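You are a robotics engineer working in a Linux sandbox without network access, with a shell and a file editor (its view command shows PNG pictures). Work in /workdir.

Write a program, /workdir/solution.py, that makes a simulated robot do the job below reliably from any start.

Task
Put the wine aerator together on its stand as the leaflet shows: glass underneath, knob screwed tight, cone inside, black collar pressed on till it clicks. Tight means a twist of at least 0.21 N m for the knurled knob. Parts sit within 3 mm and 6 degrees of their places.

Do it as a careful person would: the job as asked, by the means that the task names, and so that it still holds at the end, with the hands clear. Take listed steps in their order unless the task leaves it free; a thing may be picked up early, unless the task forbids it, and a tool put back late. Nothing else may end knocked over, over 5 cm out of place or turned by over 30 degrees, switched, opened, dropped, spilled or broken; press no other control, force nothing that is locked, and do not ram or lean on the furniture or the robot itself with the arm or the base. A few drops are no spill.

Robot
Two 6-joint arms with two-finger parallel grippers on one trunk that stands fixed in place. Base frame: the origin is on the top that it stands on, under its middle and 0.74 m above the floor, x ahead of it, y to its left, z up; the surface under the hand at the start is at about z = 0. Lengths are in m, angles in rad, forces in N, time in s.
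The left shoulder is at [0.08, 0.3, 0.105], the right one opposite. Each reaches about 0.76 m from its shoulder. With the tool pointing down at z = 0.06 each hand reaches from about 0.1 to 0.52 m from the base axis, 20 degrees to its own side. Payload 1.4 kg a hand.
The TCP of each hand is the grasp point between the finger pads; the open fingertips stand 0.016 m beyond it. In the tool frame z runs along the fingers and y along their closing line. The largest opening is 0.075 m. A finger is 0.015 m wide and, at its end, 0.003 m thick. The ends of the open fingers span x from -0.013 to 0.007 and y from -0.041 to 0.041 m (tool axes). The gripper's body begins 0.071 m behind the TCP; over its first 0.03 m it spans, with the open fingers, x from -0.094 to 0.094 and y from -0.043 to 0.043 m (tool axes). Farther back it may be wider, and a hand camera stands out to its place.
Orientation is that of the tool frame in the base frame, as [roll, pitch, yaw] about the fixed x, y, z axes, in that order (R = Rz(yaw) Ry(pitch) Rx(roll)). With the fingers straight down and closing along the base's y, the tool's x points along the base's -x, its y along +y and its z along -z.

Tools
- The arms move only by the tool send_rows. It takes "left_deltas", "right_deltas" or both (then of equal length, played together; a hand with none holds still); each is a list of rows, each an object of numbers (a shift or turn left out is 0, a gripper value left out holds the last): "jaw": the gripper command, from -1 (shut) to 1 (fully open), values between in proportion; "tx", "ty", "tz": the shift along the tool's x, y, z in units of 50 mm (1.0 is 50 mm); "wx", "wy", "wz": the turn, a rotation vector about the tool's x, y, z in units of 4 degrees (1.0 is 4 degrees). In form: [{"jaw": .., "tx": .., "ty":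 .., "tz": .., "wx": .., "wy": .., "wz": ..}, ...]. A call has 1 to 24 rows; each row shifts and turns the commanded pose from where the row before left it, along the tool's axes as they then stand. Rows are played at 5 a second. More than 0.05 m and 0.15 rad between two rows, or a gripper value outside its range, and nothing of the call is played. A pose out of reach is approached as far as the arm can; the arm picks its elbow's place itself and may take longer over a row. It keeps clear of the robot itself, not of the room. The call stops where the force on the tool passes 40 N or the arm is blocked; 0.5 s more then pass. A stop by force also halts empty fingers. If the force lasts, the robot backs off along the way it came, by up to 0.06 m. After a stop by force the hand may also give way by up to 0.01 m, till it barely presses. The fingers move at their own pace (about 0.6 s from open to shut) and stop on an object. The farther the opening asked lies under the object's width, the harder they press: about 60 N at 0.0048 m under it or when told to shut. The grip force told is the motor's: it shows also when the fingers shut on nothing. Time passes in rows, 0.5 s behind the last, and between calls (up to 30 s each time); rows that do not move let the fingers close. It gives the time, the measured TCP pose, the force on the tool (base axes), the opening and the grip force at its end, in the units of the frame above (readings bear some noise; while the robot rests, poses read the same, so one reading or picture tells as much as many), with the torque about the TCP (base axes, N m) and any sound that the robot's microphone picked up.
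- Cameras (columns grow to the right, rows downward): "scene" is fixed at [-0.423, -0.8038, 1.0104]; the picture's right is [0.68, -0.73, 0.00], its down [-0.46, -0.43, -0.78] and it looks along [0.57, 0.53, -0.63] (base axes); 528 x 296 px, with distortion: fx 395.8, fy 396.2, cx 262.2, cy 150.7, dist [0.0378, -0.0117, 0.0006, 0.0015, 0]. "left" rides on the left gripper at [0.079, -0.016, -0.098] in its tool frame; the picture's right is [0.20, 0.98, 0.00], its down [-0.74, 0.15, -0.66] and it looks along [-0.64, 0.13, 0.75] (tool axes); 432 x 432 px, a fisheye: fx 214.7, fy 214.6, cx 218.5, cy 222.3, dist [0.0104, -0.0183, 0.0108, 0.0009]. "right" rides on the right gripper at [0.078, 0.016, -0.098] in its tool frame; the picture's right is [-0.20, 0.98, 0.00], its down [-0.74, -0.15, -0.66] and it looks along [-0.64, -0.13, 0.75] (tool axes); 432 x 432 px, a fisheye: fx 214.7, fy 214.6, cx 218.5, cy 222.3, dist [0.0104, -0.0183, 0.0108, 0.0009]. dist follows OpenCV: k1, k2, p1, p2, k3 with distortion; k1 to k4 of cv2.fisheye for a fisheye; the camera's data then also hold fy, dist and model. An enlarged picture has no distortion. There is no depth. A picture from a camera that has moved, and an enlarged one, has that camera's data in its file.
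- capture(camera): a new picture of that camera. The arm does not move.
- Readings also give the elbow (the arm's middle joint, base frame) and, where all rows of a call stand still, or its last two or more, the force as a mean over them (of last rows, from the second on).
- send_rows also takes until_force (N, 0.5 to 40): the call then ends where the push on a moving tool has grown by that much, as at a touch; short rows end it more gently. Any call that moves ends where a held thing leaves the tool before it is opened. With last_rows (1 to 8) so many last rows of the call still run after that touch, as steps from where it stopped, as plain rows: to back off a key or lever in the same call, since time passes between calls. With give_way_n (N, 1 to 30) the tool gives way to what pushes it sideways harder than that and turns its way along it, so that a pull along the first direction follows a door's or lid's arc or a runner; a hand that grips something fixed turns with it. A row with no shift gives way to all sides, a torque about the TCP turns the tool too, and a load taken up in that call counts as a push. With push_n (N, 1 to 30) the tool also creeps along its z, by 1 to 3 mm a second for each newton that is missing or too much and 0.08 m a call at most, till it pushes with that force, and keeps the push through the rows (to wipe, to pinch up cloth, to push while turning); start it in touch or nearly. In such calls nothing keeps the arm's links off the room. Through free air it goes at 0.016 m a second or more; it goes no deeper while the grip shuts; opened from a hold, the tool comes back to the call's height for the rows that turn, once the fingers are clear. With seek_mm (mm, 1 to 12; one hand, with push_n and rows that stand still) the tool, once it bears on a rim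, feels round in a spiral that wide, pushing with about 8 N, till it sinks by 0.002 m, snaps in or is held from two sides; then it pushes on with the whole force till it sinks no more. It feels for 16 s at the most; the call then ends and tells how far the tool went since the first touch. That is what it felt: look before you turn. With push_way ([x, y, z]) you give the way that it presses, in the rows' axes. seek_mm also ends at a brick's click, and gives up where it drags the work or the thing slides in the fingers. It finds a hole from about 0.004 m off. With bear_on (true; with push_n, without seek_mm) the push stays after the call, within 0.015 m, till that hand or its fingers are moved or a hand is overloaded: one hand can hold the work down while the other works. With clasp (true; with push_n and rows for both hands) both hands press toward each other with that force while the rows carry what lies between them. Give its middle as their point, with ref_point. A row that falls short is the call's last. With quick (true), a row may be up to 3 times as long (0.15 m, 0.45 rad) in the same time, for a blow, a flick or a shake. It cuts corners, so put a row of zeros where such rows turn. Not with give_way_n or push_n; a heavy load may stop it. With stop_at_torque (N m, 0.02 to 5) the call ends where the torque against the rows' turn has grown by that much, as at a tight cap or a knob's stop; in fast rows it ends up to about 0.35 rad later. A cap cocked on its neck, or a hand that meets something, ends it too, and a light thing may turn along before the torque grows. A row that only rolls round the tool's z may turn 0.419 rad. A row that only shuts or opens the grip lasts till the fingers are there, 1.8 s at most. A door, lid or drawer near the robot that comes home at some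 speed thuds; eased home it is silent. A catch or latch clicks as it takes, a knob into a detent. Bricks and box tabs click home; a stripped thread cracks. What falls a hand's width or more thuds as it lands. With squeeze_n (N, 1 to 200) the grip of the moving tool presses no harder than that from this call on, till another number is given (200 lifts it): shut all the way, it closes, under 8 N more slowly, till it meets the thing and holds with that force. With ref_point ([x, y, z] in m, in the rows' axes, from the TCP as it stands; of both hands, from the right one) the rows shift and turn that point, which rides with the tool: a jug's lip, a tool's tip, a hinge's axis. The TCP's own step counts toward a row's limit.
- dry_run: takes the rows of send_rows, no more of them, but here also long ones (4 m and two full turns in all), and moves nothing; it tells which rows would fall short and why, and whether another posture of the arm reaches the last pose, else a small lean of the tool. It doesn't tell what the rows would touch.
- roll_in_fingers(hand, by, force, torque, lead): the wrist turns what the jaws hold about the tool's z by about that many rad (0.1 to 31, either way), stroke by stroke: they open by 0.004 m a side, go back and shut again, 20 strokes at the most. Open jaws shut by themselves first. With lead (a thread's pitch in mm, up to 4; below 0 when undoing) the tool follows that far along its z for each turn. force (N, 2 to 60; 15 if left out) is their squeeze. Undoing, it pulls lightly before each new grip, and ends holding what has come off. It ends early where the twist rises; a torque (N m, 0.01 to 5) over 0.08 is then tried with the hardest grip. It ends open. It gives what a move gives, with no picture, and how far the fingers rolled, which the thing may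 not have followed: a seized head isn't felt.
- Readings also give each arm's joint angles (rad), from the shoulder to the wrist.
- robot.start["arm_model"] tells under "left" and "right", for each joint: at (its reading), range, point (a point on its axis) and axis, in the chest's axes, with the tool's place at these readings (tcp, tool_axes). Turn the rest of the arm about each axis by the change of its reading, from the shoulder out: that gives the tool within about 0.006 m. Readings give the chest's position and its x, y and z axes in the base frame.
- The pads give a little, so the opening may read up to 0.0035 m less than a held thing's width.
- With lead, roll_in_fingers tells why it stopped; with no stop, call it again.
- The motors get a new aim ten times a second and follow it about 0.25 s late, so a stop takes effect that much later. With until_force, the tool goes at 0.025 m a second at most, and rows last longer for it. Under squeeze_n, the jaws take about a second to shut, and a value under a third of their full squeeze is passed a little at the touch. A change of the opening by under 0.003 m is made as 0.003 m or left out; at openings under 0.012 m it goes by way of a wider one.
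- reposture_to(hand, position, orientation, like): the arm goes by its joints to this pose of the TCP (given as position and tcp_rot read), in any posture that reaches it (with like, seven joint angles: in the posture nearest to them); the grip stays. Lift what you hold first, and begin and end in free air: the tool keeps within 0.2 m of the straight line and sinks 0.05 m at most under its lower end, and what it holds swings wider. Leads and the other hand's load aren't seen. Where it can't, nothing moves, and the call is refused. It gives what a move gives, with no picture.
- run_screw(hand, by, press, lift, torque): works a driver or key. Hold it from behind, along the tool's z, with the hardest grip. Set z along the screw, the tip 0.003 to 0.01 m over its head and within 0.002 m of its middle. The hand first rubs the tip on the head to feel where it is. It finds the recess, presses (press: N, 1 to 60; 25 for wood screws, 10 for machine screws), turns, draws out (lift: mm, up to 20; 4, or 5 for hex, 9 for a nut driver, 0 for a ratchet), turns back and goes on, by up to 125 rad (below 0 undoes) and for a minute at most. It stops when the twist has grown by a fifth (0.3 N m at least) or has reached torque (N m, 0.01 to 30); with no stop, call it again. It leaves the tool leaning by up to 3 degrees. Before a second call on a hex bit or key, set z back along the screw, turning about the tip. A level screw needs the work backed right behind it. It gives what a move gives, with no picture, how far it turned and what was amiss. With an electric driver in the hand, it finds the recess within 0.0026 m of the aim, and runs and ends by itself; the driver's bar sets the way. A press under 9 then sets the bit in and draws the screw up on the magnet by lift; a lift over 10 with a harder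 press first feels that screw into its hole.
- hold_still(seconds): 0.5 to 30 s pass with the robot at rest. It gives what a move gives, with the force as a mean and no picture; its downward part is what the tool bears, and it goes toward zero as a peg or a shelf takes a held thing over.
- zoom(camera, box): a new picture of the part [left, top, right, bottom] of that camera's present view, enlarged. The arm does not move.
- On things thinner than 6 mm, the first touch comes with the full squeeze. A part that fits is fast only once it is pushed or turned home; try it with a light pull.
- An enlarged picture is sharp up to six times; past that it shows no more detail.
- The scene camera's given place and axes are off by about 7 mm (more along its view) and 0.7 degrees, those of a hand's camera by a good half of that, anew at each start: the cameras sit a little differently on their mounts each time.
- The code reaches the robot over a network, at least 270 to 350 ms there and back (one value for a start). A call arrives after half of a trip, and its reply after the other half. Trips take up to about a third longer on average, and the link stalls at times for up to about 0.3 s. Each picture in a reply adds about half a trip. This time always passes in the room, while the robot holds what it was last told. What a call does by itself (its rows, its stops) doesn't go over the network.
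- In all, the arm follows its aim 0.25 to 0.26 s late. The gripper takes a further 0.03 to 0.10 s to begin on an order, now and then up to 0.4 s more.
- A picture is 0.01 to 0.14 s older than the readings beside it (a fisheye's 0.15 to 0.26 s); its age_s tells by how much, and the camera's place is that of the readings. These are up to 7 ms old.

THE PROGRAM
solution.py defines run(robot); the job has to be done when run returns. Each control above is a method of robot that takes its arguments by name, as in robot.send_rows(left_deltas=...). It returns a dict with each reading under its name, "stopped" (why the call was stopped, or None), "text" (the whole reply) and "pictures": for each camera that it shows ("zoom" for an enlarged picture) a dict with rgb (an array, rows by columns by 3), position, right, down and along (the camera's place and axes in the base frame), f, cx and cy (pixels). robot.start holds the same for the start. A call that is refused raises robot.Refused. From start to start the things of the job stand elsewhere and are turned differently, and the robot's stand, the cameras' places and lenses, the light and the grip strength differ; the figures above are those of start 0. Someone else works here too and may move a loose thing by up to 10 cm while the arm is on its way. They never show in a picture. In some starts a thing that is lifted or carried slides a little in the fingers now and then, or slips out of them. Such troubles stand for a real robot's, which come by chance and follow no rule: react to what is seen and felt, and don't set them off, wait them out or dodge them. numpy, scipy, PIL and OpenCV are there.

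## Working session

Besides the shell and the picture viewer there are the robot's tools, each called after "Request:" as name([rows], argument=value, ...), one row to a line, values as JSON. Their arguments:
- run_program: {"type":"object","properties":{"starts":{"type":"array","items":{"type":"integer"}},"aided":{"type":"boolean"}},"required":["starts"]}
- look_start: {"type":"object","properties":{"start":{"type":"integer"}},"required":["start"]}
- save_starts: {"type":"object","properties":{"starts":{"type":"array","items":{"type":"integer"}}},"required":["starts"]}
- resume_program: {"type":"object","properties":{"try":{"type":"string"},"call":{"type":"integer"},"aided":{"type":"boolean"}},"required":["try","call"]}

Start 0 reads:
clock: 0.0
left_position: [0.3994, 0.2942, 0.1155]
left_tcp_rot: [-3.13, -0.004, -3.14]
left_wrist_force: [0.1, 0.0, 0.3]
left_wrist_torque: [-0.04, -0.04, 0.01]
left_gripper_width: 0.075
left_grasp_force: 0.1
left_joint angles: [0.009, 0.438, 0.0, 1.328, 1.379, 1.559, 0.01]
left_elbow: [0.1923, 0.2989, 0.344]
right_position: [0.3981, -0.295, 0.1206]
right_tcp_rot: [3.133, -0.023, 3.138]
right_wrist_force: [0.5, -0.6, 0.3]
right_wrist_torque: [-0.02, -0.03, 0.01]
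right_gripper_width: 0.075
right_grasp_force: 0.0
right_joint angles: [0.009, 0.456, 0.0, 1.286, 1.424, 1.562, 0.012]
right_elbow: [0.1961, -0.299, 0.3422]
chest position: [-0.0001, 0.0001, 0.105]
chest axes: [[1.0, 0.0, 0.0], [0.0, 1.0, 0.0], [0.0, 0.0, 1.0]]
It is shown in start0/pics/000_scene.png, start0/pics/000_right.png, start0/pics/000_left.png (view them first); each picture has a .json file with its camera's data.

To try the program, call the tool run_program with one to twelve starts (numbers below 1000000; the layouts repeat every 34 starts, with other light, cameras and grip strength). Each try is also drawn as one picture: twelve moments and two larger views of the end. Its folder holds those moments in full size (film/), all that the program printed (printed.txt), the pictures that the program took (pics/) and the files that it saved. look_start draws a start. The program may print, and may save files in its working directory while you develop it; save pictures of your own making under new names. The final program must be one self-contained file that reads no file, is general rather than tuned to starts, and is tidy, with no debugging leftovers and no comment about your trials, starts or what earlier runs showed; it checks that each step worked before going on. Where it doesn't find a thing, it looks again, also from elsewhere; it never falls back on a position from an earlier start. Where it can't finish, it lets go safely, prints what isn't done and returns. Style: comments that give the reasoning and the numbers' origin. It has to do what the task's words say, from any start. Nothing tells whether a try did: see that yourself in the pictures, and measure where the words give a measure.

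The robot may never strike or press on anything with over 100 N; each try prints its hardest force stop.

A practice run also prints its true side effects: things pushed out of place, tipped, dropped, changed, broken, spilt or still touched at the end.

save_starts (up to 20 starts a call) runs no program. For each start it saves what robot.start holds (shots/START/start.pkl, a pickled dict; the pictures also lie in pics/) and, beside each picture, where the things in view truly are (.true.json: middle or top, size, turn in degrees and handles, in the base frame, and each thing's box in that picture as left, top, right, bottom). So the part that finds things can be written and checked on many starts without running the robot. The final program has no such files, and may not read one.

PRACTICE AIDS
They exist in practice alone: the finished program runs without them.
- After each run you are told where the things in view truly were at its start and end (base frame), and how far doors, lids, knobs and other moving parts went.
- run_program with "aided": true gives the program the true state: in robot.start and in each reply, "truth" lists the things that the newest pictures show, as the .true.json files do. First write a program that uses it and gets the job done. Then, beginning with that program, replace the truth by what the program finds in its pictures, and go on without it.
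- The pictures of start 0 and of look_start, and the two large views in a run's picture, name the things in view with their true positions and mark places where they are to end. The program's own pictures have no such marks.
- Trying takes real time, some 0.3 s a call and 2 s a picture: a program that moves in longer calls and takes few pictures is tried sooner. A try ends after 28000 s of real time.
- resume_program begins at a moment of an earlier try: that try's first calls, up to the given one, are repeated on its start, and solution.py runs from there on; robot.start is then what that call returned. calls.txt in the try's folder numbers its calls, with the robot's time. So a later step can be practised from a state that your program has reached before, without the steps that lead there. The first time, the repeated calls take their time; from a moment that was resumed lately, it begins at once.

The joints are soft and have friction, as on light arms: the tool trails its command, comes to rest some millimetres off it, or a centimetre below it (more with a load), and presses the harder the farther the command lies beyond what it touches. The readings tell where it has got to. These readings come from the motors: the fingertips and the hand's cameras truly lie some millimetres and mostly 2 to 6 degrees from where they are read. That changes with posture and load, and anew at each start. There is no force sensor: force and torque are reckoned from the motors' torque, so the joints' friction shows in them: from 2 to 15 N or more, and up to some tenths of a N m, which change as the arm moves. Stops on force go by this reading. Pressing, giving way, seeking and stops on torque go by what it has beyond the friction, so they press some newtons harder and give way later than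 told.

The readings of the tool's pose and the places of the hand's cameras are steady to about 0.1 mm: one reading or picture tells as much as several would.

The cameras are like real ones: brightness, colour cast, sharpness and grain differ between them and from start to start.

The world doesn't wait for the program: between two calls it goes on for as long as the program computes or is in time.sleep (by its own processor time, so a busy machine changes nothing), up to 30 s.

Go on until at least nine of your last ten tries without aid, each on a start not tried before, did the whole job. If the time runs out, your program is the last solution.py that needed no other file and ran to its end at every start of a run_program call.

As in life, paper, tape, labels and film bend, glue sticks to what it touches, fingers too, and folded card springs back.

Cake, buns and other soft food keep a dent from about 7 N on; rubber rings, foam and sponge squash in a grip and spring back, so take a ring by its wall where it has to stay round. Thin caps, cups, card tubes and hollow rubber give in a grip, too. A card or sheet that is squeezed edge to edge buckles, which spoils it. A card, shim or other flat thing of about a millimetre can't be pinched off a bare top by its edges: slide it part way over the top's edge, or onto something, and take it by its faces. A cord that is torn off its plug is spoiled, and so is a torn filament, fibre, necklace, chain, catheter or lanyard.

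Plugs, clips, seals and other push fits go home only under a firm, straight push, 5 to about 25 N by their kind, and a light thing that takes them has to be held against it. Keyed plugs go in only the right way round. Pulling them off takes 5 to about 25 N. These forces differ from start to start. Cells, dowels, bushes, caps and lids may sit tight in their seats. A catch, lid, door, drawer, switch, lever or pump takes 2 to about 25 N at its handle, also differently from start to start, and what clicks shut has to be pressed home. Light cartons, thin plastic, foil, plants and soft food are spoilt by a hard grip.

```bash
cd /workdir; ls -laR . | head -50; cat start0/pics/*.json; nproc; free -g; python3 -c "import cv2, scipy, numpy; print(cv2.__version__, scipy.__version__, numpy.__version__)"; pip list 2>/dev/null
```

```text
.:
total 16
drwxr-xr-x  4 agent agent 4096 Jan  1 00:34 .
drwxr-xr-x 22 root  root  4096 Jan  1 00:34 ..
drwxr-xr-x  2 agent agent 4096 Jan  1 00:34 pics
drwxr-xr-x  3 agent agent 4096 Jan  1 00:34 start0

./pics:
total 8
drwxr-xr-x 2 agent agent 4096 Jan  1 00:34 .
drwxr-xr-x 4 agent agent 4096 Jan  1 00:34 ..

./start0:
total 12
drwxr-xr-x 3 agent agent 4096 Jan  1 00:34 .
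drwxr-xr-x 4 agent agent 4096 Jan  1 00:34 ..
drwxr-xr-x 2 agent agent 4096 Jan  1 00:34 pics

./start0/pics:
total 760
drwxr-xr-x 2 agent agent   4096 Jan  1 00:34 .
drwxr-xr-x 3 agent agent   4096 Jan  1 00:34 ..
-rw-r--r-- 1 agent agent    273 Jan  1  1970 000_left.json
-rw-r--r-- 1 agent agent 289822 Jan  1  1970 000_left.png
-rw-r--r-- 1 agent agent    275 Jan  1  1970 000_right.json
-rw-r--r-- 1 agent agent 196527 Jan  1  1970 000_right.png
-rw-r--r-- 1 agent agent    277 Jan  1  1970 000_scene.json
-rw-r--r-- 1 agent agent 269180 Jan  1  1970 000_scene.png
{"position": [0.3212, 0.2793, 0.2131], "right": [-0.2048, 0.9787, -0.012], "down": [0.7404, 0.1629, 0.6521], "along": [0.6403, 0.1247, -0.758], "f": 214.7, "cx": 218.5, "cy": 222.3, "fy": 214.6, "dist": [0.0104, -0.0183, 0.0108, 0.0009], "model": "fisheye", "age_s": 0.233}{"position": [0.3211, -0.279, 0.2209], "right": [0.2065, 0.9784, 0.0038], "down": [0.7532, -0.1615, 0.6377], "along": [0.6246, -0.1288, -0.7703], "f": 214.7, "cx": 218.5, "cy": 222.3, "fy": 214.6, "dist": [0.0104, -0.0183, 0.0108, 0.0009], "model": "fisheye", "age_s": 0.235}{"position": [-0.423, -0.8038, 1.0104], "right": [0.6836, -0.7298, 0.0], "down": [-0.4565, -0.4275, -0.7803], "along": [0.5695, 0.5334, -0.6254], "f": 395.8, "cx": 262.2, "cy": 150.7, "fy": 396.2, "dist": [0.0378, -0.0117, 0.0006, 0.0015, 0], "model": "radial", "age_s": 0.088}2
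               total        used        free      shared  buff/cache   available
Mem:               3           0           3           0           0           3
Swap:              0           0           0
4.12.0 1.16.1 2.3.5
```

View /workdir/start0/pics/000_scene.png

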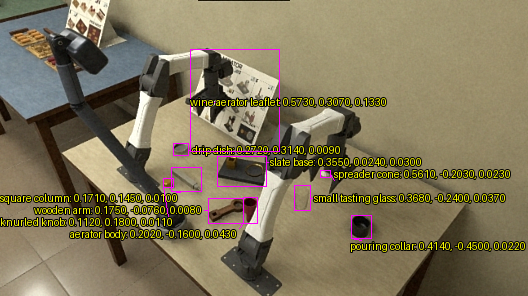

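View /workdir/start0/pics/000_right.png

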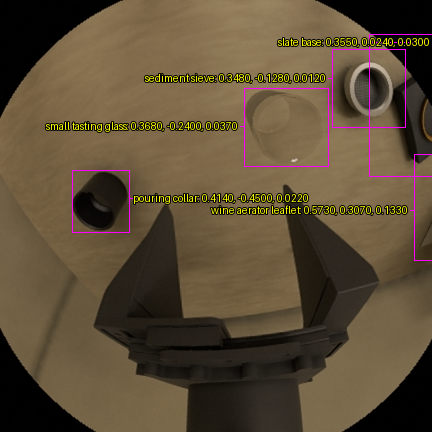

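View /workdir/start0/pics/000_left.png

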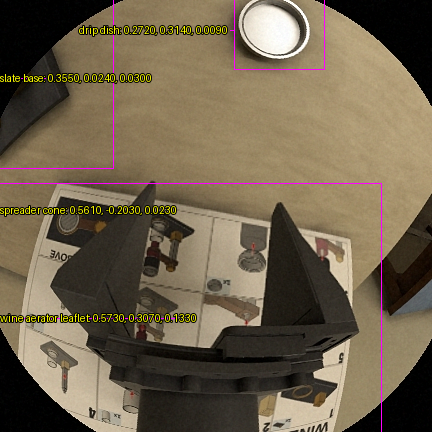

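Request:
save_starts(starts=[0,1,2,3,4,5,6,7,8,9,10,11,12,13,14,15,16,17,18,19])

```text
shots/0: start.pkl, pics/000_scene.true.json, pics/000_right.true.json, pics/000_left.true.json
shots/1: start.pkl, pics/000_scene.true.json, pics/000_right.true.json, pics/000_left.true.json
shots/2: start.pkl, pics/000_scene.true.json, pics/000_right.true.json, pics/000_left.true.json
shots/3: start.pkl, pics/000_scene.true.json, pics/000_right.true.json, pics/000_left.true.json
shots/4: start.pkl, pics/000_scene.true.json, pics/000_right.true.json, pics/000_left.true.json
shots/5: start.pkl, pics/000_scene.true.json, pics/000_right.true.json, pics/000_left.true.json
shots/6: start.pkl, pics/000_scene.true.json, pics/000_right.true.json, pics/000_left.true.json
shots/7: start.pkl, pics/000_scene.true.json, pics/000_right.true.json, pics/000_left.true.json
shots/8: start.pkl, pics/000_scene.true.json, pics/000_right.true.json, pics/000_left.true.json
shots/9: start.pkl, pics/000_scene.true.json, pics/000_right.true.json, pics/000_left.true.json
shots/10: start.pkl, pics/000_scene.true.json, pics/000_right.true.json, pics/000_left.true.json
shots/11: start.pkl, pics/000_scene.true.json, pics/000_right.true.json, pics/000_left.true.json
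shots/12: start.pkl, pics/000_scene.true.json, pics/000_right.true.json, pics/000_left.true.json
shots/13: start.pkl, pics/000_scene.true.json, pics/000_right.true.json, pics/000_left.true.json
shots/14: start.pkl, pics/000_scene.true.json, pics/000_right.true.json, pics/000_left.true.json
shots/15: start.pkl, pics/000_scene.true.json, pics/000_right.true.json, pics/000_left.true.json
shots/16: start.pkl, pics/000_scene.true.json, pics/000_right.true.json, pics/000_left.true.json
shots/17: start.pkl, pics/000_scene.true.json, pics/000_right.true.json, pics/000_left.true.json
shots/18: start.pkl, pics/000_scene.true.json, pics/000_right.true.json, pics/000_left.true.json
shots/19: start.pkl, pics/000_scene.true.json, pics/000_right.true.json, pics/000_left.true.json
```

Request:
look_start(start=1)

```text
clock: 0.0
left_position: [0.3074, 0.2953, 0.1802]
left_tcp_rot: [-3.127, 0.507, -3.138]
left_wrist_force: [-0.5, -0.2, 0.6]
left_wrist_torque: [-0.05, 0.04, 0.01]
left_gripper_width: 0.075
left_grasp_force: 0.0
left_joint angles: [0.012, -0.37, 0.0, 1.939, 1.066, 1.564, 0.012]
left_elbow: [-0.0161, 0.301, 0.351]
right_position: [0.4007, -0.294, 0.1227]
right_tcp_rot: [3.13, -0.002, -3.14]
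right_wrist_force: [0.6, -0.4, -0.4]
right_wrist_torque: [0.03, -0.02, 0.01]
right_gripper_width: 0.075
right_grasp_force: 0.1
right_joint angles: [0.01, 0.445, 0.0, 1.288, 1.41, 1.559, 0.009]
right_elbow: [0.1939, -0.2989, 0.3429]
chest position: [0.0, 0.0001, 0.1051]
chest axes: [[1.0, 0.0, 0.0], [0.0, 1.0, 0.0], [0.0, 0.0, 1.0]]
pictures: runs/002_start1/pics/000_scene.png, runs/002_start1/pics/000_right.png, runs/002_start1/pics/000_left.png
```

Request:
save_starts(starts=[20,21,22,23,24,25,26,27,28,29,30,31,32,33,34,35,36,37,38,39])

```text
shots/20: start.pkl, pics/000_scene.true.json, pics/000_right.true.json, pics/000_left.true.json
shots/21: start.pkl, pics/000_scene.true.json, pics/000_right.true.json, pics/000_left.true.json
shots/22: start.pkl, pics/000_scene.true.json, pics/000_right.true.json, pics/000_left.true.json
shots/23: start.pkl, pics/000_scene.true.json, pics/000_right.true.json, pics/000_left.true.json
shots/24: start.pkl, pics/000_scene.true.json, pics/000_right.true.json, pics/000_left.true.json
shots/25: start.pkl, pics/000_scene.true.json, pics/000_right.true.json, pics/000_left.true.json
shots/26: start.pkl, pics/000_scene.true.json, pics/000_right.true.json, pics/000_left.true.json
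shots/27: start.pkl, pics/000_scene.true.json, pics/000_right.true.json, pics/000_left.true.json
shots/28: start.pkl, pics/000_scene.true.json, pics/000_right.true.json, pics/000_left.true.json
shots/29: start.pkl, pics/000_scene.true.json, pics/000_right.true.json, pics/000_left.true.json
shots/30: start.pkl, pics/000_scene.true.json, pics/000_right.true.json, pics/000_left.true.json
shots/31: start.pkl, pics/000_scene.true.json, pics/000_right.true.json, pics/000_left.true.json
shots/32: start.pkl, pics/000_scene.true.json, pics/000_right.true.json, pics/000_left.true.json
shots/33: start.pkl, pics/000_scene.true.json, pics/000_right.true.json, pics/000_left.true.json
shots/34: start.pkl, pics/000_scene.true.json, pics/000_right.true.json, pics/000_left.true.json
shots/35: start.pkl, pics/000_scene.true.json, pics/000_right.true.json, pics/000_left.true.json
shots/36: start.pkl, pics/000_scene.true.json, pics/000_right.true.json, pics/000_left.true.json
shots/37: start.pkl, pics/000_scene.true.json, pics/000_right.true.json, pics/000_left.true.json
shots/38: start.pkl, pics/000_scene.true.json, pics/000_right.true.json, pics/000_left.true.json
shots/39: start.pkl, pics/000_scene.true.json, pics/000_right.true.json, pics/000_left.true.json
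```

```bash
cd /workdir; ls -R shots/0 runs; cat shots/0/pics/000_scene.true.json; python3 -c "
import pickle
d=pickle.load(open('shots/0/start.pkl','rb'))
for k,v in d.items():
    if k=='pictures':
        for c,p in v.items(): print(c,{a:(b if a!='rgb' else b.shape) for a,b in p.items()})
    else: print(k,':',v)
"
```

```text
runs:
002_start1

runs/002_start1:
pics

runs/002_start1/pics:
000_left.json
000_left.png
000_right.json
000_right.png
000_scene.json
000_scene.png

shots/0:
pics
start.pkl

shots/0/pics:
000_left.json
000_left.png
000_left.true.json
000_right.json
000_right.png
000_right.true.json
000_scene.json
000_scene.png
000_scene.true.json
{"time_s": 0.0, "things": [{"name": "slate base", "centre": [0.355, 0.024, 0.03], "size": [0.18, 0.11, 0.06], "yaw": -62.0, "tilt": 0, "foot_top_z": [0.0, 0.06], "box": [217, 156, 266, 186]}, {"name": "drip dish", "centre": [0.272, 0.314, 0.009], "size": [0.06, 0.06, 0.017], "yaw": 172.0, "tilt": 0, "foot_top_z": [0.0, 0.017], "box": [173, 143, 188, 155]}, {"name": "small tasting glass", "centre": [0.368, -0.24, 0.037], "size": [0.052, 0.051, 0.074], "yaw": -19.0, "tilt": 0, "foot_top_z": [0.0, 0.074], "box": [294, 185, 310, 210]}, {"name": "square column", "centre": [0.171, 0.145, 0.01], "size": [0.02, 0.02, 0.159], "yaw": 90.0, "tilt": 90, "foot_top_z": [0.0, 0.02], "box": [171, 167, 201, 191]}, {"name": "wooden arm", "centre": [0.175, -0.076, 0.008], "size": [0.132, 0.05, 0.016], "yaw": -15.0, "tilt": 0, "foot_top_z": [0.0, 0.017], "box": [208, 198, 243, 223]}, {"name": "aerator body", "centre": [0.202, -0.16, 0.043], "size": [0.046, 0.046, 0.086], "yaw": -178.0, "tilt": 0, "foot_top_z": [0.0, 0.086], "box": [243, 197, 257, 223]}, {"name": "spreader cone", "centre": [0.561, -0.203, 0.023], "size": [0.036, 0.036, 0.045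], "yaw": 127.0, "tilt": 0, "foot_top_z": [0.0, 0.045], "box": [320, 170, 330, 177]}, {"name": "sediment sieve", "centre": [0.348, -0.128, 0.012], "size": [0.056, 0.056, 0.023], "yaw": 177.0, "tilt": 0, "foot_top_z": [0.0, 0.023]}, {"name": "knurled knob", "centre": [0.112, 0.18, 0.011], "size": [0.032, 0.032, 0.022], "yaw": -41.0, "tilt": 0, "foot_top_z": [0.0, 0.022], "box": [163, 178, 173, 187]}, {"name": "pouring collar", "centre": [0.414, -0.45, 0.022], "size": [0.056, 0.056, 0.044], "yaw": -85.0, "tilt": 0, "foot_top_z": [0.0, 0.044], "box": [351, 215, 371, 238]}, {"name": "wine aerator leaflet", "centre": [0.573, 0.307, 0.133], "size": [0.42, 0.193, 0.265], "yaw": -91.0, "tilt": 0, "foot_top_z": [0.0, 0.265], "box": [190, 49, 279, 151]}]}stopped : None
text : clock: 0.0
left_position: [0.3994, 0.2942, 0.1155]
left_tcp_rot: [-3.13, -0.004, -3.14]
left_wrist_force: [0.1, 0.0, 0.3]
left_wrist_torque: [-0.04, -0.04, 0.01]
left_gripper_width: 0.075
left_grasp_force: 0.1
left_joint angles: [0.009, 0.438, 0.0, 1.328, 1.379, 1.559, 0.01]
left_elbow: [0.1923, 0.2989, 0.344]
right_position: [0.3981, -0.295, 0.1206]
right_tcp_rot: [3.133, -0.023, 3.138]
right_wrist_force: [0.5, -0.6, 0.3]
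right_wrist_torque: [-0.02, -0.03, 0.01]
right_gripper_width: 0.075
right_grasp_force: 0.0
right_joint angles: [0.009, 0.456, 0.0, 1.286, 1.424, 1.562, 0.012]
right_elbow: [0.1961, -0.299, 0.3422]
chest position: [-0.0001, 0.0001, 0.105]
chest axes: [[1.0, 0.0, 0.0], [0.0, 1.0, 0.0], [0.0, 0.0, 1.0]]
clock : 0.0
left_position : [0.3994, 0.2942, 0.1155]
left_tcp_rot : [-3.13, -0.004, -3.14]
left_wrist_force : [0.1, 0.0, 0.3]
left_wrist_torque : [-0.04, -0.04, 0.01]
left_gripper_width : 0.075
left_grasp_force : 0.1
left_joint angles : [0.009, 0.438, 0.0, 1.328, 1.379, 1.559, 0.01]
left_elbow : [0.1923, 0.2989, 0.344]
right_position : [0.3981, -0.295, 0.1206]
right_tcp_rot : [3.133, -0.023, 3.138]
right_wrist_force : [0.5, -0.6, 0.3]
right_wrist_torque : [-0.02, -0.03, 0.01]
right_gripper_width : 0.075
right_grasp_force : 0.0
right_joint angles : [0.009, 0.456, 0.0, 1.286, 1.424, 1.562, 0.012]
right_elbow : [0.1961, -0.299, 0.3422]
chest position : [-0.0001, 0.0001, 0.105]
chest axes : [[1.0, 0.0, 0.0], [0.0, 1.0, 0.0], [0.0, 0.0, 1.0]]
scene {'position': array([-0.423 , -0.8038,  1.0104]), 'right': array([ 0.6836, -0.7298,  0.    ]), 'down': array([-0.4565, -0.4275, -0.7803]), 'along': array([ 0.5695,  0.5334, -0.6254]), 'f': 395.8, 'cx': 262.2, 'cy': 150.7, 'fy': 396.2, 'dist': array([ 0.0378, -0.0117,  0.0006,  0.0015,  0.    ]), 'model': 'radial', 'age_s': 0.088, 'rgb': (296, 528, 3)}
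right {'position': array([ 0.3211, -0.279 ,  0.2209]), 'right': array([0.2065, 0.9784, 0.0038]), 'down': array([ 0.7532, -0.1615,  0.6377]), 'along': array([ 0.6246, -0.1288, -0.7703]), 'f': 214.7, 'cx': 218.5, 'cy': 222.3, 'fy': 214.6, 'dist': array([ 0.0104, -0.0183,  0.0108,  0.0009]), 'model': 'fisheye', 'age_s': 0.235, 'rgb': (432, 432, 3)}
left {'position': array([0.3212, 0.2793, 0.2131]), 'right': array([-0.2048,  0.9787, -0.012 ]), 'down': array([0.7404, 0.1629, 0.6521]), 'along': array([ 0.6403,  0.1247, -0.758 ]), 'f': 214.7, 'cx': 218.5, 'cy': 222.3, 'fy': 214.6, 'dist': array([ 0.0104, -0.0183,  0.0108,  0.0009]), 'model': 'fisheye', 'age_s': 0.233, 'rgb': (432, 432, 3)}
arm_model : {'left': {'at': [0.00925, 0.43843, 0.0, 1.3275, 1.37864, 1.55771, 0.01065], 'range': [[-2.58309, 3.01942], [-1.53589, 2.05949], [0.0, 0.0], [0.03491, 3.05433], [-1.53589, 1.53589], [0.03491, 3.10669], [-2.05949, 2.05949]], 'point': [[0.06, 0.3, -0.0409], [0.08, 0.2998, 0.0], [0.08, 0.2998, 0.0], [0.1921, 0.2988, 0.2391], [0.444, 0.2964, 0.2504], [0.4833, 0.2961, 0.1763], [0.4437, 0.296, 0.1411]], 'axis': [[0.0, 0.0, -1.0], [0.0092, 1.0, 0.0], [0.0, 0.0, 0.0], [0.0092, 1.0, 0.0], [0.0092, 1.0, 0.0], [1.0, -0.0092, -0.003], [0.0032, 0.013, 0.9999]], 'slides': [False, False, False, False, False, False, False], 'tcp': [0.3993, 0.2942, 0.0103], 'tool_axes': [[-1.0, -0.0015, 0.0032], [-0.0016, 0.9999, -0.013], [-0.0032, -0.013, -0.9999]]}, 'right': {'at': [0.00855, 0.45536, 0.0, 1.28561, 1.42384, 1.56172, 0.01204], 'range': [[-2.58309, 3.01942], [-1.53589, 2.05949], [0.0, 0.0], [0.03491, 3.05433], [-1.53589, 1.53589], [0.03491, 3.10669], [-2.05949, 2.05949]], 'point': [[0.06, -0.3, -0.0409], [0.08, -0.2998, 0.0], [0.08, -0.2998, 0.0], [0.1961, -0.2988, 0.2371], [0.4477, -0.2967, 0.2548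], [0.4855, -0.2964, 0.1799], [0.4452, -0.2964, 0.1455]], 'axis': [[0.0, 0.0, 1.0], [-0.0085, 1.0, 0.0], [0.0, 0.0, 0.0], [-0.0085, 1.0, 0.0], [-0.0085, 1.0, 0.0], [-0.9997, -0.0085, 0.0233], [-0.0234, 0.009, -0.9997]], 'slides': [False, False, False, False, False, False, False], 'tcp': [0.3981, -0.2951, 0.0156], 'tool_axes': [[-0.9997, 0.0036, 0.0234], [0.0038, 1.0, 0.0089], [-0.0234, 0.009, -0.9997]]}}
```

View /workdir/runs/002_start1/pics/000_scene.png

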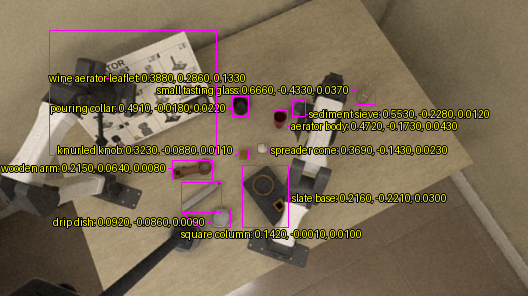

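```bash
cd /workdir; mkdir -p tmp; cat > survey.py <<'E'
import pickle, json, numpy as np, cv2
ims=[]
for s in range(34):
    d=pickle.load(open(f'shots/{s}/start.pkl','rb'))
    p=d['pictures']['scene']
    im=p['rgb'][:,:,::-1].copy()
    cv2.putText(im,str(s),(5,20),0,0.7,(0,255,255),2)
    ims.append(cv2.resize(im,(528,296)))
    print(s,p['rgb'].shape,p['position'],p['along'],p['f'],d['left_position'],d['right_position'], list(d['pictures']))
ims+= [np.zeros_like(ims[0])]*2
for k in range(3):
    cv2.imwrite(f'tmp/survey{k}.png',np.vstack([np.hstack(ims[k*12+r*3:k*12+r*3+3]) for r in range(4)]))
E
python3 survey.py
cat > solution.py <<'E'
def run(robot):
    r=robot.zoom(camera="scene", box=[80,30,215,155])
    print(r['text'])
    print({k:v for k,v in r['pictures']['zoom'].items() if k!='rgb'}, r['pictures']['zoom']['rgb'].shape)
    r=robot.zoom(camera="scene", box=[165,130,300,235])
    r=robot.zoom(camera="scene", box=[220,75,385,170])
    print(robot.start['truth'])
E
```

```text
0 (296, 528, 3) [-0.423  -0.8038  1.0104] [ 0.5695  0.5334 -0.6254] 395.8 [0.3994, 0.2942, 0.1155] [0.3981, -0.295, 0.1206] ['scene', 'right', 'left']
1 (296, 528, 3) [ 0.0532 -0.245   1.1395] [ 0.2449  0.081  -0.9662] 331.0 [0.3074, 0.2953, 0.1802] [0.4007, -0.294, 0.1227] ['scene', 'right', 'left']
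2 (296, 528, 3) [-0.1132  0.1841  1.4946] [ 0.2201 -0.0303 -0.975 ] 395.8 [0.3968, 0.2946, 0.1162] [0.3979, -0.2954, 0.1219] ['scene', 'right', 'left']
3 (296, 528, 3) [-0.2879  0.759   0.4282] [ 0.6226 -0.7141 -0.3201] 395.8 [0.3974, 0.2946, 0.1154] [0.3984, -0.2949, 0.1201] ['scene', 'right', 'left']
4 (296, 528, 3) [-0.0738  0.1791  1.4135] [ 0.266  -0.0353 -0.9633] 395.8 [0.398, 0.2947, 0.1155] [0.3984, -0.2951, 0.1208] ['scene', 'right', 'left']
5 (296, 528, 3) [0.0269 0.1507 1.1707] [ 0.2069 -0.0795 -0.9751] 259.1 [0.3979, 0.2941, 0.114] [0.3988, -0.2951, 0.1201] ['scene', 'right', 'left']
6 (296, 528, 3) [-0.4045  0.4394  0.6421] [ 0.7015 -0.4522 -0.5508] 395.8 [0.398, 0.2947, 0.1159] [0.3982, -0.2945, 0.1203] ['scene', 'right', 'left']
7 (296, 528, 3) [-0.0865 -0.0423  1.0374] [ 0.37   -0.0411 -0.9281] 395.8 [0.3969, 0.2944, 0.1153] [0.3987, -0.2947, 0.1208] ['scene', 'right', 'left']
8 (296, 528, 3) [-0.2388  0.1508  1.4253] [ 0.3469 -0.0165 -0.9377] 395.8 [0.3979, 0.2943, 0.1167] [0.3976, -0.295, 0.1217] ['scene', 'right', 'left']
9 (296, 528, 3) [-0.0659  0.0772  1.4623] [ 0.2014 -0.2122 -0.9562] 395.8 [0.3977, 0.2936, 0.1261] [0.3989, -0.2946, 0.1254] ['scene', 'right', 'left']
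10 (296, 528, 3) [-0.0262  0.2081  1.0101] [ 0.3024 -0.1559 -0.9403] 294.6 [0.3987, 0.2949, 0.1162] [0.3963, -0.2945, 0.122] ['scene', 'right', 'left']
11 (296, 528, 3) [0.0592 0.1234 1.0836] [ 0.1802 -0.1349 -0.9743] 274.5 [0.3971, 0.2949, 0.1155] [0.3981, -0.2953, 0.1211] ['scene', 'right', 'left']
12 (296, 528, 3) [-0.1219  0.2545  1.206 ] [ 0.3577 -0.0019 -0.9338] 395.8 [0.1891, 0.6307, 0.1121] [0.3983, -0.2946, 0.1201] ['scene', 'right', 'left']
13 (296, 528, 3) [-0.106  -0.6772  0.6882] [ 0.4537  0.6708 -0.5867] 388.4 [0.3992, 0.2943, 0.1102] [0.3986, -0.2949, 0.1208] ['scene', 'right', 'left']
14 (296, 528, 3) [0.1111 0.1281 1.0454] [ 0.1961 -0.2242 -0.9546] 395.8 [0.3988, 0.2938, 0.1161] [0.3991, -0.2941, 0.121] ['scene', 'right', 'left']
15 (296, 528, 3) [ 0.0019 -0.1272  1.0312] [ 0.239   0.0985 -0.966 ] 363.8 [0.3963, 0.2941, 0.1154] [0.398, -0.2949, 0.121] ['scene', 'right', 'left']
16 (296, 528, 3) [-0.0546 -0.1673  1.0832] [ 0.3459  0.1967 -0.9174] 310.7 [0.3925, 0.2943, 0.1185] [0.3987, -0.2948, 0.1204] ['scene', 'right', 'left']
17 (296, 528, 3) [-0.0134 -0.0882  1.1352] [ 0.2145 -0.0938 -0.9722] 395.8 [0.3974, 0.2953, 0.1153] [0.3978, -0.2945, 0.1206] ['scene', 'right', 'left']
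18 (296, 528, 3) [ 0.6968 -0.4827  1.172 ] [-0.292   0.118  -0.9491] 332.7 [0.3955, 0.2959, 0.1145] [0.1601, -0.5388, 0.126] ['scene', 'right', 'left']
19 (296, 528, 3) [-0.6634 -0.9354  0.9386] [ 0.628   0.5293 -0.5704] 395.8 [0.3973, 0.2947, 0.1162] [0.1893, -0.6291, 0.118] ['scene', 'right', 'left']
20 (296, 528, 3) [-0.0029  0.2373  1.0649] [ 0.2592 -0.1754 -0.9498] 321.3 [0.398, 0.2937, 0.1165] [0.3985, -0.2952, 0.1217] ['scene', 'right', 'left']
21 (296, 528, 3) [0.0815 0.2195 1.0429] [ 0.3003 -0.1631 -0.9398] 352.8 [0.3985, 0.2939, 0.1156] [0.3989, -0.2951, 0.1208] ['scene', 'right', 'left']
22 (296, 528, 3) [-0.628  -0.7507  0.5324] [ 0.7419  0.5932 -0.3127] 395.8 [0.395, 0.2944, 0.1154] [0.3989, -0.2948, 0.1203] ['scene', 'right', 'left']
23 (296, 528, 3) [-0.0284  0.0318  1.0658] [ 0.245  -0.1537 -0.9573] 250.7 [0.3933, 0.2945, 0.1166] [0.3979, -0.2955, 0.1209] ['scene', 'right', 'left']
24 (296, 528, 3) [ 0.04   -0.1953  1.1426] [ 0.2386  0.1308 -0.9623] 351.0 [0.3974, 0.2946, 0.1147] [0.3984, -0.2948, 0.12] ['scene', 'right', 'left']
25 (296, 528, 3) [0.8766 1.8775 1.521 ] [-0.2063 -0.7544 -0.6231] 395.8 [0.3985, 0.2942, 0.1159] [0.399, -0.294, 0.121] ['scene', 'right', 'left']
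26 (296, 528, 3) [-0.1211  0.358   1.4174] [ 0.272  -0.2882 -0.9181] 382.4 [0.398, 0.2948, 0.1159] [0.3989, -0.2945, 0.1206] ['scene', 'right', 'left']
27 (296, 528, 3) [0.0361 0.1742 1.0542] [ 0.2915 -0.1074 -0.9505] 358.3 [0.3975, 0.2942, 0.1152] [0.3987, -0.2953, 0.12] ['scene', 'right', 'left']
28 (296, 528, 3) [-0.1027  0.21    1.4625] [ 0.2766 -0.1926 -0.9415] 395.8 [0.3991, 0.2946, 0.1155] [0.3968, -0.2954, 0.1224] ['scene', 'right', 'left']
29 (296, 528, 3) [-0.0311  0.2533  1.2028] [ 0.2484  0.0121 -0.9686] 299.3 [0.398, 0.2945, 0.1156] [0.399, -0.2946, 0.1207] ['scene', 'right', 'left']
30 (296, 528, 3) [0.096  0.1665 1.0167] [ 0.2584 -0.2291 -0.9385] 395.8 [0.3977, 0.2944, 0.1161] [0.3974, -0.2947, 0.1217] ['scene', 'right', 'left']
31 (296, 528, 3) [-0.3798 -0.8226  0.9489] [ 0.4795  0.6237 -0.6173] 395.8 [0.3988, 0.2949, 0.1161] [0.3984, -0.295, 0.1218] ['scene', 'right', 'left']
32 (296, 528, 3) [-0.0619  0.108   1.4461] [ 0.2189  0.0185 -0.9756] 395.8 [0.3985, 0.2944, 0.117] [0.3963, -0.2956, 0.1225] ['scene', 'right', 'left']
33 (296, 528, 3) [-0.151  0.422  1.44 ] [ 0.3159 -0.1795 -0.9317] 395.8 [0.3969, 0.2943, 0.1154] [0.3987, -0.2942, 0.1208] ['scene', 'right', 'left']
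```

Request:
run_program(starts=[1], aided=true)

```text
start 1: the program ran to its end; ended at 1 s after 3 calls; force stops 0; side effects: none; picture: runs/004_start1/film.png
truly, at the start (base frame, m): slate base middle [0.216, -0.221, 0.03], turned 55.0 degrees; drip dish middle [0.092, -0.086, 0.009], turned 3.0 degrees; small tasting glass middle [0.666, -0.433, 0.037], turned 134.0 degrees; square column middle [0.142, -0.001, 0.01], turned 144.0 degrees; wooden arm middle [0.215, 0.064, 0.008], turned -59.0 degrees; aerator body middle [0.472, -0.173, 0.043], turned 5.0 degrees; spreader cone middle [0.369, -0.143, 0.023], turned 68.0 degrees; sediment sieve middle [0.553, -0.228, 0.012], turned 155.0 degrees; knurled knob middle [0.323, -0.088, 0.011], turned -133.0 degrees; pouring collar middle [0.491, -0.018, 0.022], turned 166.0 degrees; wine aerator leaflet middle [0.388, 0.286, 0.133], turned -45.0 degrees
truly, at the end (base frame, m): slate base middle [0.216, -0.221, 0.03], turned 55.0 degrees; drip dish middle [0.092, -0.086, 0.009], turned 3.0 degrees; small tasting glass middle [0.666, -0.433, 0.037], turned 134.0 degrees; square column middle [0.142, -0.001, 0.01], turned 144.0 degrees; wooden arm middle [0.215, 0.064, 0.008], turned -59.0 degrees; aerator body middle [0.472, -0.173, 0.043], turned 5.0 degrees; spreader cone middle [0.369, -0.143, 0.023], turned 68.0 degrees; sediment sieve middle [0.553, -0.228, 0.012], turned 155.0 degrees; knurled knob middle [0.323, -0.088, 0.011], turned -133.0 degrees; pouring collar middle [0.491, -0.018, 0.022], turned 166.0 degrees; wine aerator leaflet middle [0.388, 0.286, 0.133], turned -45.0 degrees
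2.38 times; it has an f, cx and cy of its own
{'position': array([ 0.0532, -0.245 ,  1.1395]), 'right': array([ 0.3142, -0.9494,  0.    ]), 'down': array([-0.9172, -0.3036, -0.2579]), 'along': array([ 0.2449,  0.081 , -0.9662]), 'f': 788.6, 'cx': 535.4, 'cy': 285.8, 'age_s': 0.067} (296, 528, 3)
[{'name': 'slate base', 'centre': [0.216, -0.221, 0.03], 'size': [0.18, 0.11, 0.06], 'yaw': 55.0, 'tilt': 0, 'foot_top_z': [0.0, 0.06]}, {'name': 'drip dish', 'centre': [0.092, -0.086, 0.009], 'size': [0.06, 0.06, 0.017], 'yaw': 3.0, 'tilt': 0, 'foot_top_z': [0.0, 0.017]}, {'name': 'small tasting glass', 'centre': [0.666, -0.433, 0.037], 'size': [0.052, 0.051, 0.074], 'yaw': 134.0, 'tilt': 0, 'foot_top_z': [0.0, 0.074]}, {'name': 'square column', 'centre': [0.142, -0.001, 0.01], 'size': [0.02, 0.02, 0.159], 'yaw': 144.0, 'tilt': 90, 'foot_top_z': [0.0, 0.02]}, {'name': 'wooden arm', 'centre': [0.215, 0.064, 0.008], 'size': [0.132, 0.05, 0.016], 'yaw': -59.0, 'tilt': 0, 'foot_top_z': [0.0, 0.017]}, {'name': 'aerator body', 'centre': [0.472, -0.173, 0.043], 'size': [0.046, 0.046, 0.086], 'yaw': 5.0, 'tilt': 0, 'foot_top_z': [0.0, 0.086]}, {'name': 'spreader cone', 'centre': [0.369, -0.143, 0.023], 'size': [0.036, 0.036, 0.045], 'yaw': 68.0, 'tilt': 0, 'foot_top_z': [0.0, 0.045]}, {'name': 'sediment sieve', 'centre': [0.553, -0.228, 0.012], 'size': [0.056, 0.056, 0.023], 'yaw': 155.0, 'tilt': 0, 'foot_top_z': [0.0, 0.023]}, {'name': 'knurled knob', 'centre': [0.323, -0.088, 0.011], 'size': [0.032, 0.032, 0.022], 'yaw': -133.0, 'tilt': 0, 'foot_top_z': [0.0, 0.022]}, {'name': 'pouring collar', 'centre': [0.491, -0.018, 0.022], 'size': [0.056, 0.056, 0.044], 'yaw': 166.0, 'tilt': 0, 'foot_top_z': [0.0, 0.044]}, {'name': 'wine aerator leaflet', 'centre': [0.388, 0.286, 0.133], 'size':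 [0.42, 0.193, 0.265], 'yaw': -45.0, 'tilt': 0, 'foot_top_z': [0.0, 0.265]}]
```

```bash
cd /workdir; ls -R runs/004_start1; cat runs/004_start1/calls.txt
```

```text
runs/004_start1:
calls.txt
film
film.png
pics
printed.txt
solution.py

runs/004_start1/film:
00_0s.png
01_0s.png
02_0s.png
03_0s.png
04_0s.png
05_0s.png
06_1s.png
07_1s.png
08_1s.png
09_1s.png
10_1s.png
11_1s.png

runs/004_start1/pics:
000_left.json
000_left.png
000_right.json
000_right.png
000_scene.json
000_scene.png
001_zoom.json
001_zoom.png
002_zoom.json
002_zoom.png
003_zoom.json
003_zoom.png
1 0.2 s zoom
2 0.7 s zoom
3 1.1 s zoom
```

View /workdir/runs/004_start1/film.png

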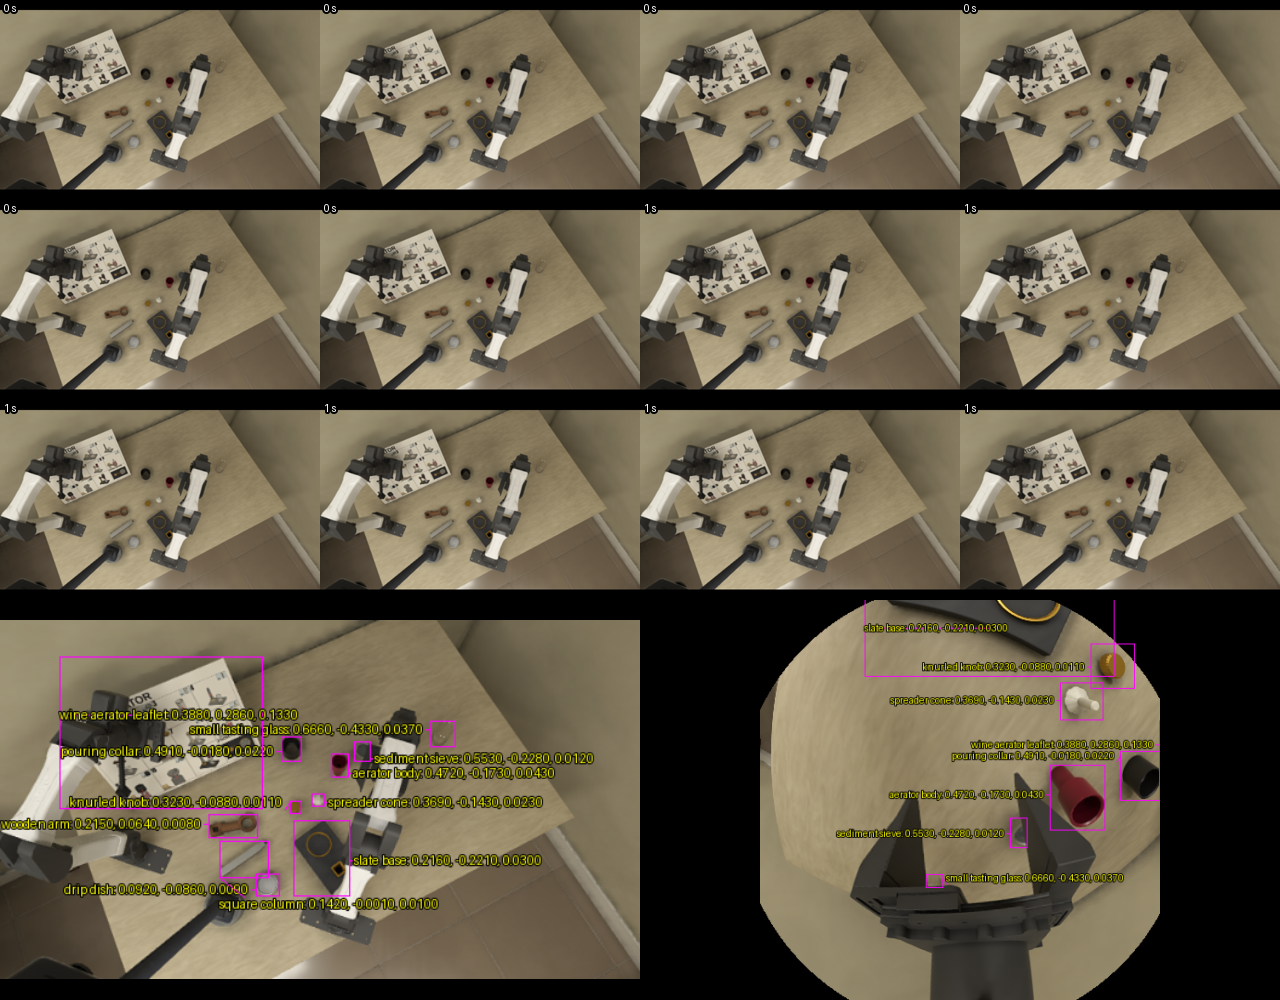

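View /workdir/tmp/survey0.png

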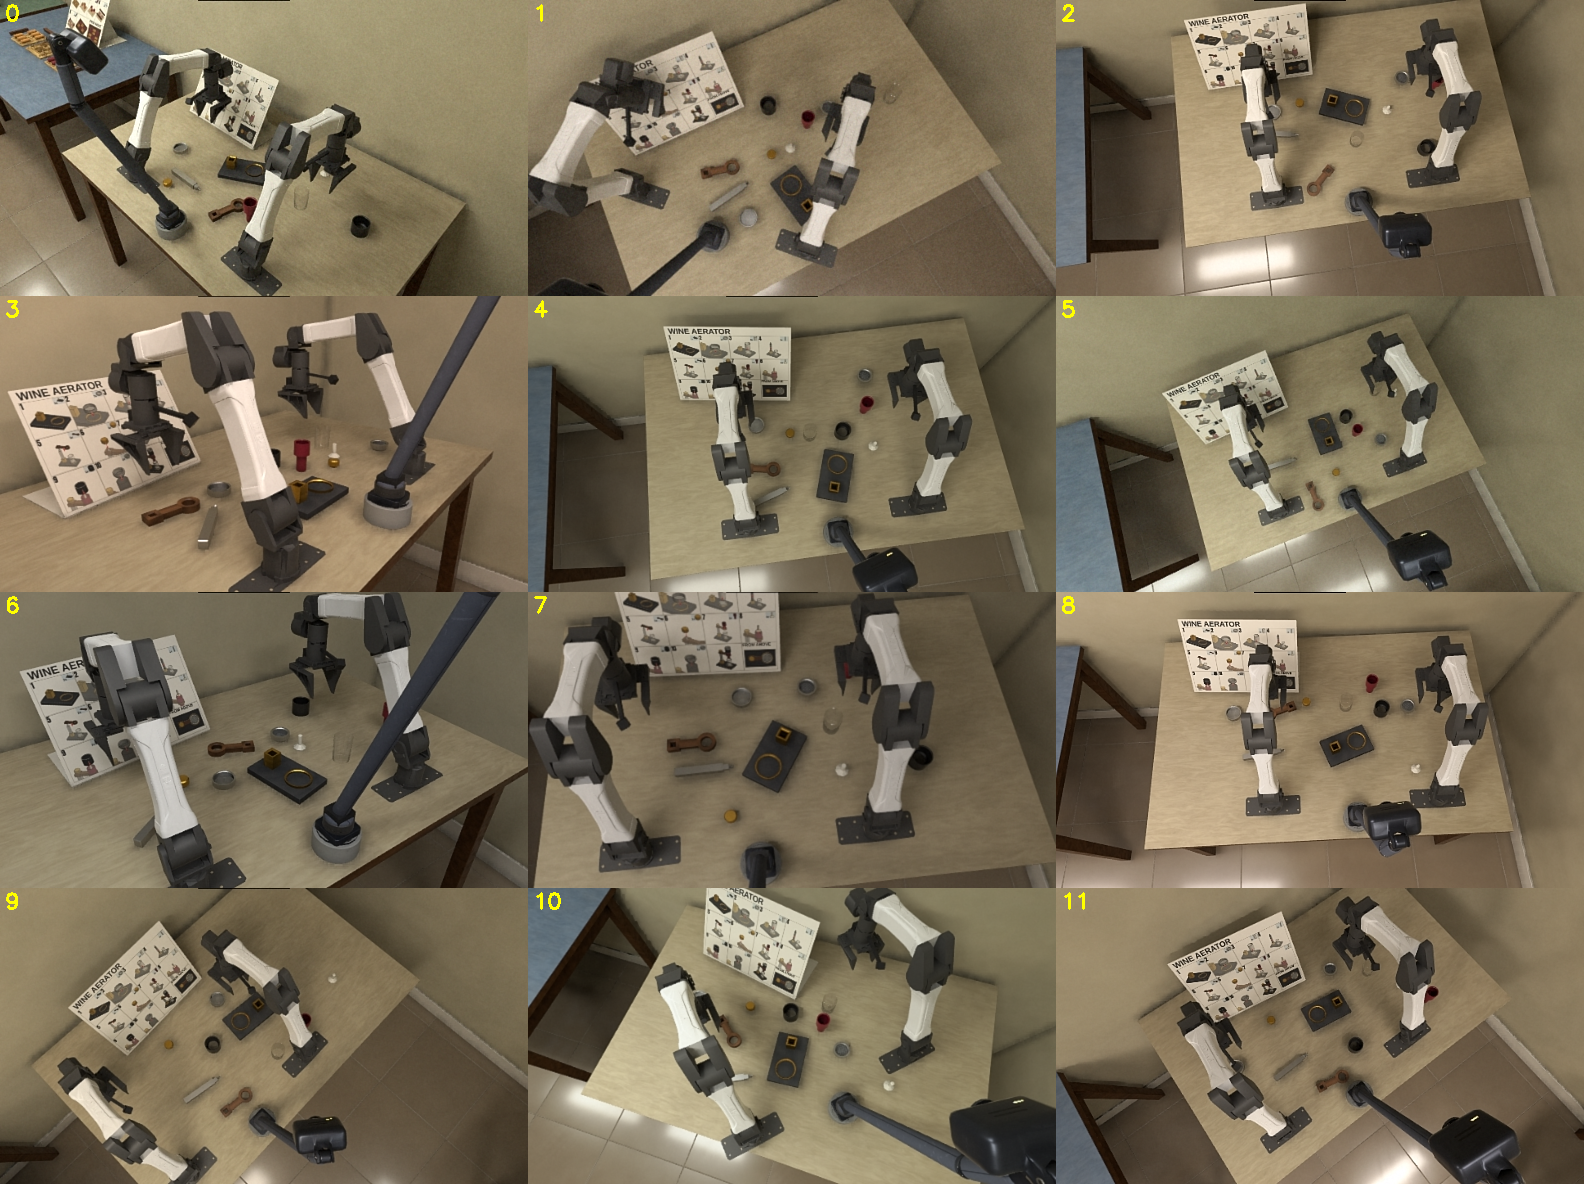

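```bash
cd /workdir; cat > solution.py <<'E'
def run(robot):
    for x in (170,230):
        for y in (0,30,60,):
            r=robot.zoom(camera="scene", box=[x,y,x+70,y+45])
    print(r['text'])
    r=robot.zoom(camera="left", box=[100,100,200,200])
    print(r['text'])
    print({k:v for k,v in r['pictures']['zoom'].items() if k!='rgb'}, r['pictures']['zoom']['rgb'].shape)
    r=robot.zoom(camera="left", box=[0,0,432,432])
    print(r['text'])
    print({k:v for k,v in r['pictures']['zoom'].items() if k!='rgb'}, r['pictures']['zoom']['rgb'].shape)
    print(r.keys())
    r=robot.send_rows(left_deltas=[{'tz':-0.5}])
    print(r['text']); print(r.keys(), r['pictures'].keys())
    r=robot.dry_run(left_deltas=[{'tz':-0.5},{'tx':-12}])
    print(r['text']); print(r.keys())
    r=robot.hold_still(seconds=0.5)
    print(r['text']); print(r.keys())
    print(dir(robot))
E
```

```text
(no output)
```

Request:
run_program(starts=[10])

```text
start 10: the program ran to its end; ended at 7 s after 11 calls; force stops 0; side effects: none; picture: runs/005_start10/film.png
truly, at the start (base frame, m): slate base middle [0.232, 0.084, 0.03], turned 140.0 degrees; drip dish middle [0.597, 0.273, 0.009], turned -2.0 degrees; small tasting glass middle [0.342, -0.139, 0.037], turned -63.0 degrees; square column middle [0.261, 0.295, 0.01], turned 70.0 degrees; wooden arm middle [0.424, 0.229, 0.008], turned -174.0 degrees; aerator body middle [0.283, -0.077, 0.043], turned 0.0 degrees; spreader cone middle [-0.005, -0.179, 0.023], turned 23.0 degrees; sediment sieve middle [0.175, -0.097, 0.012], turned 138.0 degrees; knurled knob middle [0.477, 0.117, 0.011], turned 12.0 degrees; pouring collar middle [0.382, -0.003, 0.022], turned 139.0 degrees; wine aerator leaflet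 middle [0.658, -0.01, 0.133], turned -146.0 degrees
truly, at the end (base frame, m): slate base middle [0.232, 0.084, 0.03], turned 140.0 degrees; drip dish middle [0.597, 0.273, 0.009], turned -2.0 degrees; small tasting glass middle [0.342, -0.139, 0.037], turned -63.0 degrees; square column middle [0.261, 0.295, 0.01], turned 70.0 degrees; wooden arm middle [0.424, 0.229, 0.008], turned -174.0 degrees; aerator body middle [0.283, -0.077, 0.043], turned 0.0 degrees; spreader cone middle [-0.005, -0.179, 0.023], turned 23.0 degrees; sediment sieve middle [0.175, -0.097, 0.012], turned 138.0 degrees; knurled knob middle [0.477, 0.117, 0.011], turned 12.0 degrees; pouring collar middle [0.382, -0.003, 0.022], turned 139.0 degrees; wine aerator leaflet middle [0.658, -0.01, 0.133], turned -146.0 degrees
, 0.105]
chest axes: [[1.0, 0.0, 0.0], [0.0, 1.0, 0.0], [0.0, 0.0, 1.0]]
dict_keys(['stopped', 'text', 'clock', 'left_position', 'left_tcp_rot', 'left_wrist_force', 'left_wrist_torque', 'left_gripper_width', 'left_grasp_force', 'left_joint angles', 'left_elbow', 'right_position', 'right_tcp_rot', 'right_wrist_force', 'right_wrist_torque', 'right_gripper_width', 'right_grasp_force', 'right_joint angles', 'right_elbow', "left joints allow a turn about the tool's z of", 'chest position', 'chest axes', 'pictures']) dict_keys([])
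left hand would fall short: row 1, 2 (row 1: joint 4 at its end (1 is at the shoulder); short by 0.015 m and 0.0 rad; no clear posture reaches the last pose from here)
dict_keys(['stopped', 'text', 'left hand would fall short', 'pictures'])
clock: 6.7
left_position: [0.3992, 0.2947, 0.143]
left_tcp_rot: [-3.129, 0.009, -3.138]
left_wrist_force: [-4.4, 0.3, -1.7]
left_mean force: [-4.24, -0.03, -1.79]
left_wrist_torque: [0.02, -0.05, 0.01]
left_gripper_width: 0.075
left_grasp_force: 0.0
left_joint angles: [0.009, 0.438, 0.0, 1.216, 1.478, 1.559, 0.012]
left_elbow: [0.1919, 0.2992, 0.3441]
right_position: [0.3963, -0.2942, 0.1219]
right_tcp_rot: [3.128, -0.031, 3.14]
right_wrist_force: [-0.6, 0.1, -0.9]
right_mean force: [0.13, 0.12, 0.26]
right_wrist_torque: [-0.02, -0.01, 0.01]
right_gripper_width: 0.075
right_grasp_force: 0.2
right_joint angles: [0.009, 0.456, 0.0, 1.281, 1.436, 1.557, 0.01]
right_elbow: [0.1961, -0.2989, 0.3421]
chest position: [-0.0001, -0.0002, 0.105]
chest axes: [[1.0, 0.0, 0.0], [0.0, 1.0, 0.0], [0.0, 0.0, 1.0]]
dict_keys(['stopped', 'text', 'clock', 'left_position', 'left_tcp_rot', 'left_wrist_force', 'left_mean force', 'left_wrist_torque', 'left_gripper_width', 'left_grasp_force', 'left_joint angles', 'left_elbow', 'right_position', 'right_tcp_rot', 'right_wrist_force', 'right_mean force', 'right_wrist_torque', 'right_gripper_width', 'right_grasp_force', 'right_joint angles', 'right_elbow', 'chest position', 'chest axes', 'pictures'])
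['Refused', '__class__', '__copy__', '__deepcopy__', '__delattr__', '__dict__', '__dir__', '__doc__', '__eq__', '__firstlineno__', '__format__', '__ge__', '__getattr__', '__getattribute__', '__getstate__', '__gt__', '__hash__', '__init__', '__init_subclass__', '__le__', '__lt__', '__module__', '__ne__', '__new__', '__reduce__', '__reduce_ex__', '__repr__', '__setattr__', '__sizeof__', '__static_attributes__', '__str__', '__subclasshook__', '__weakref__', '_answer', '_n', 'start']
```

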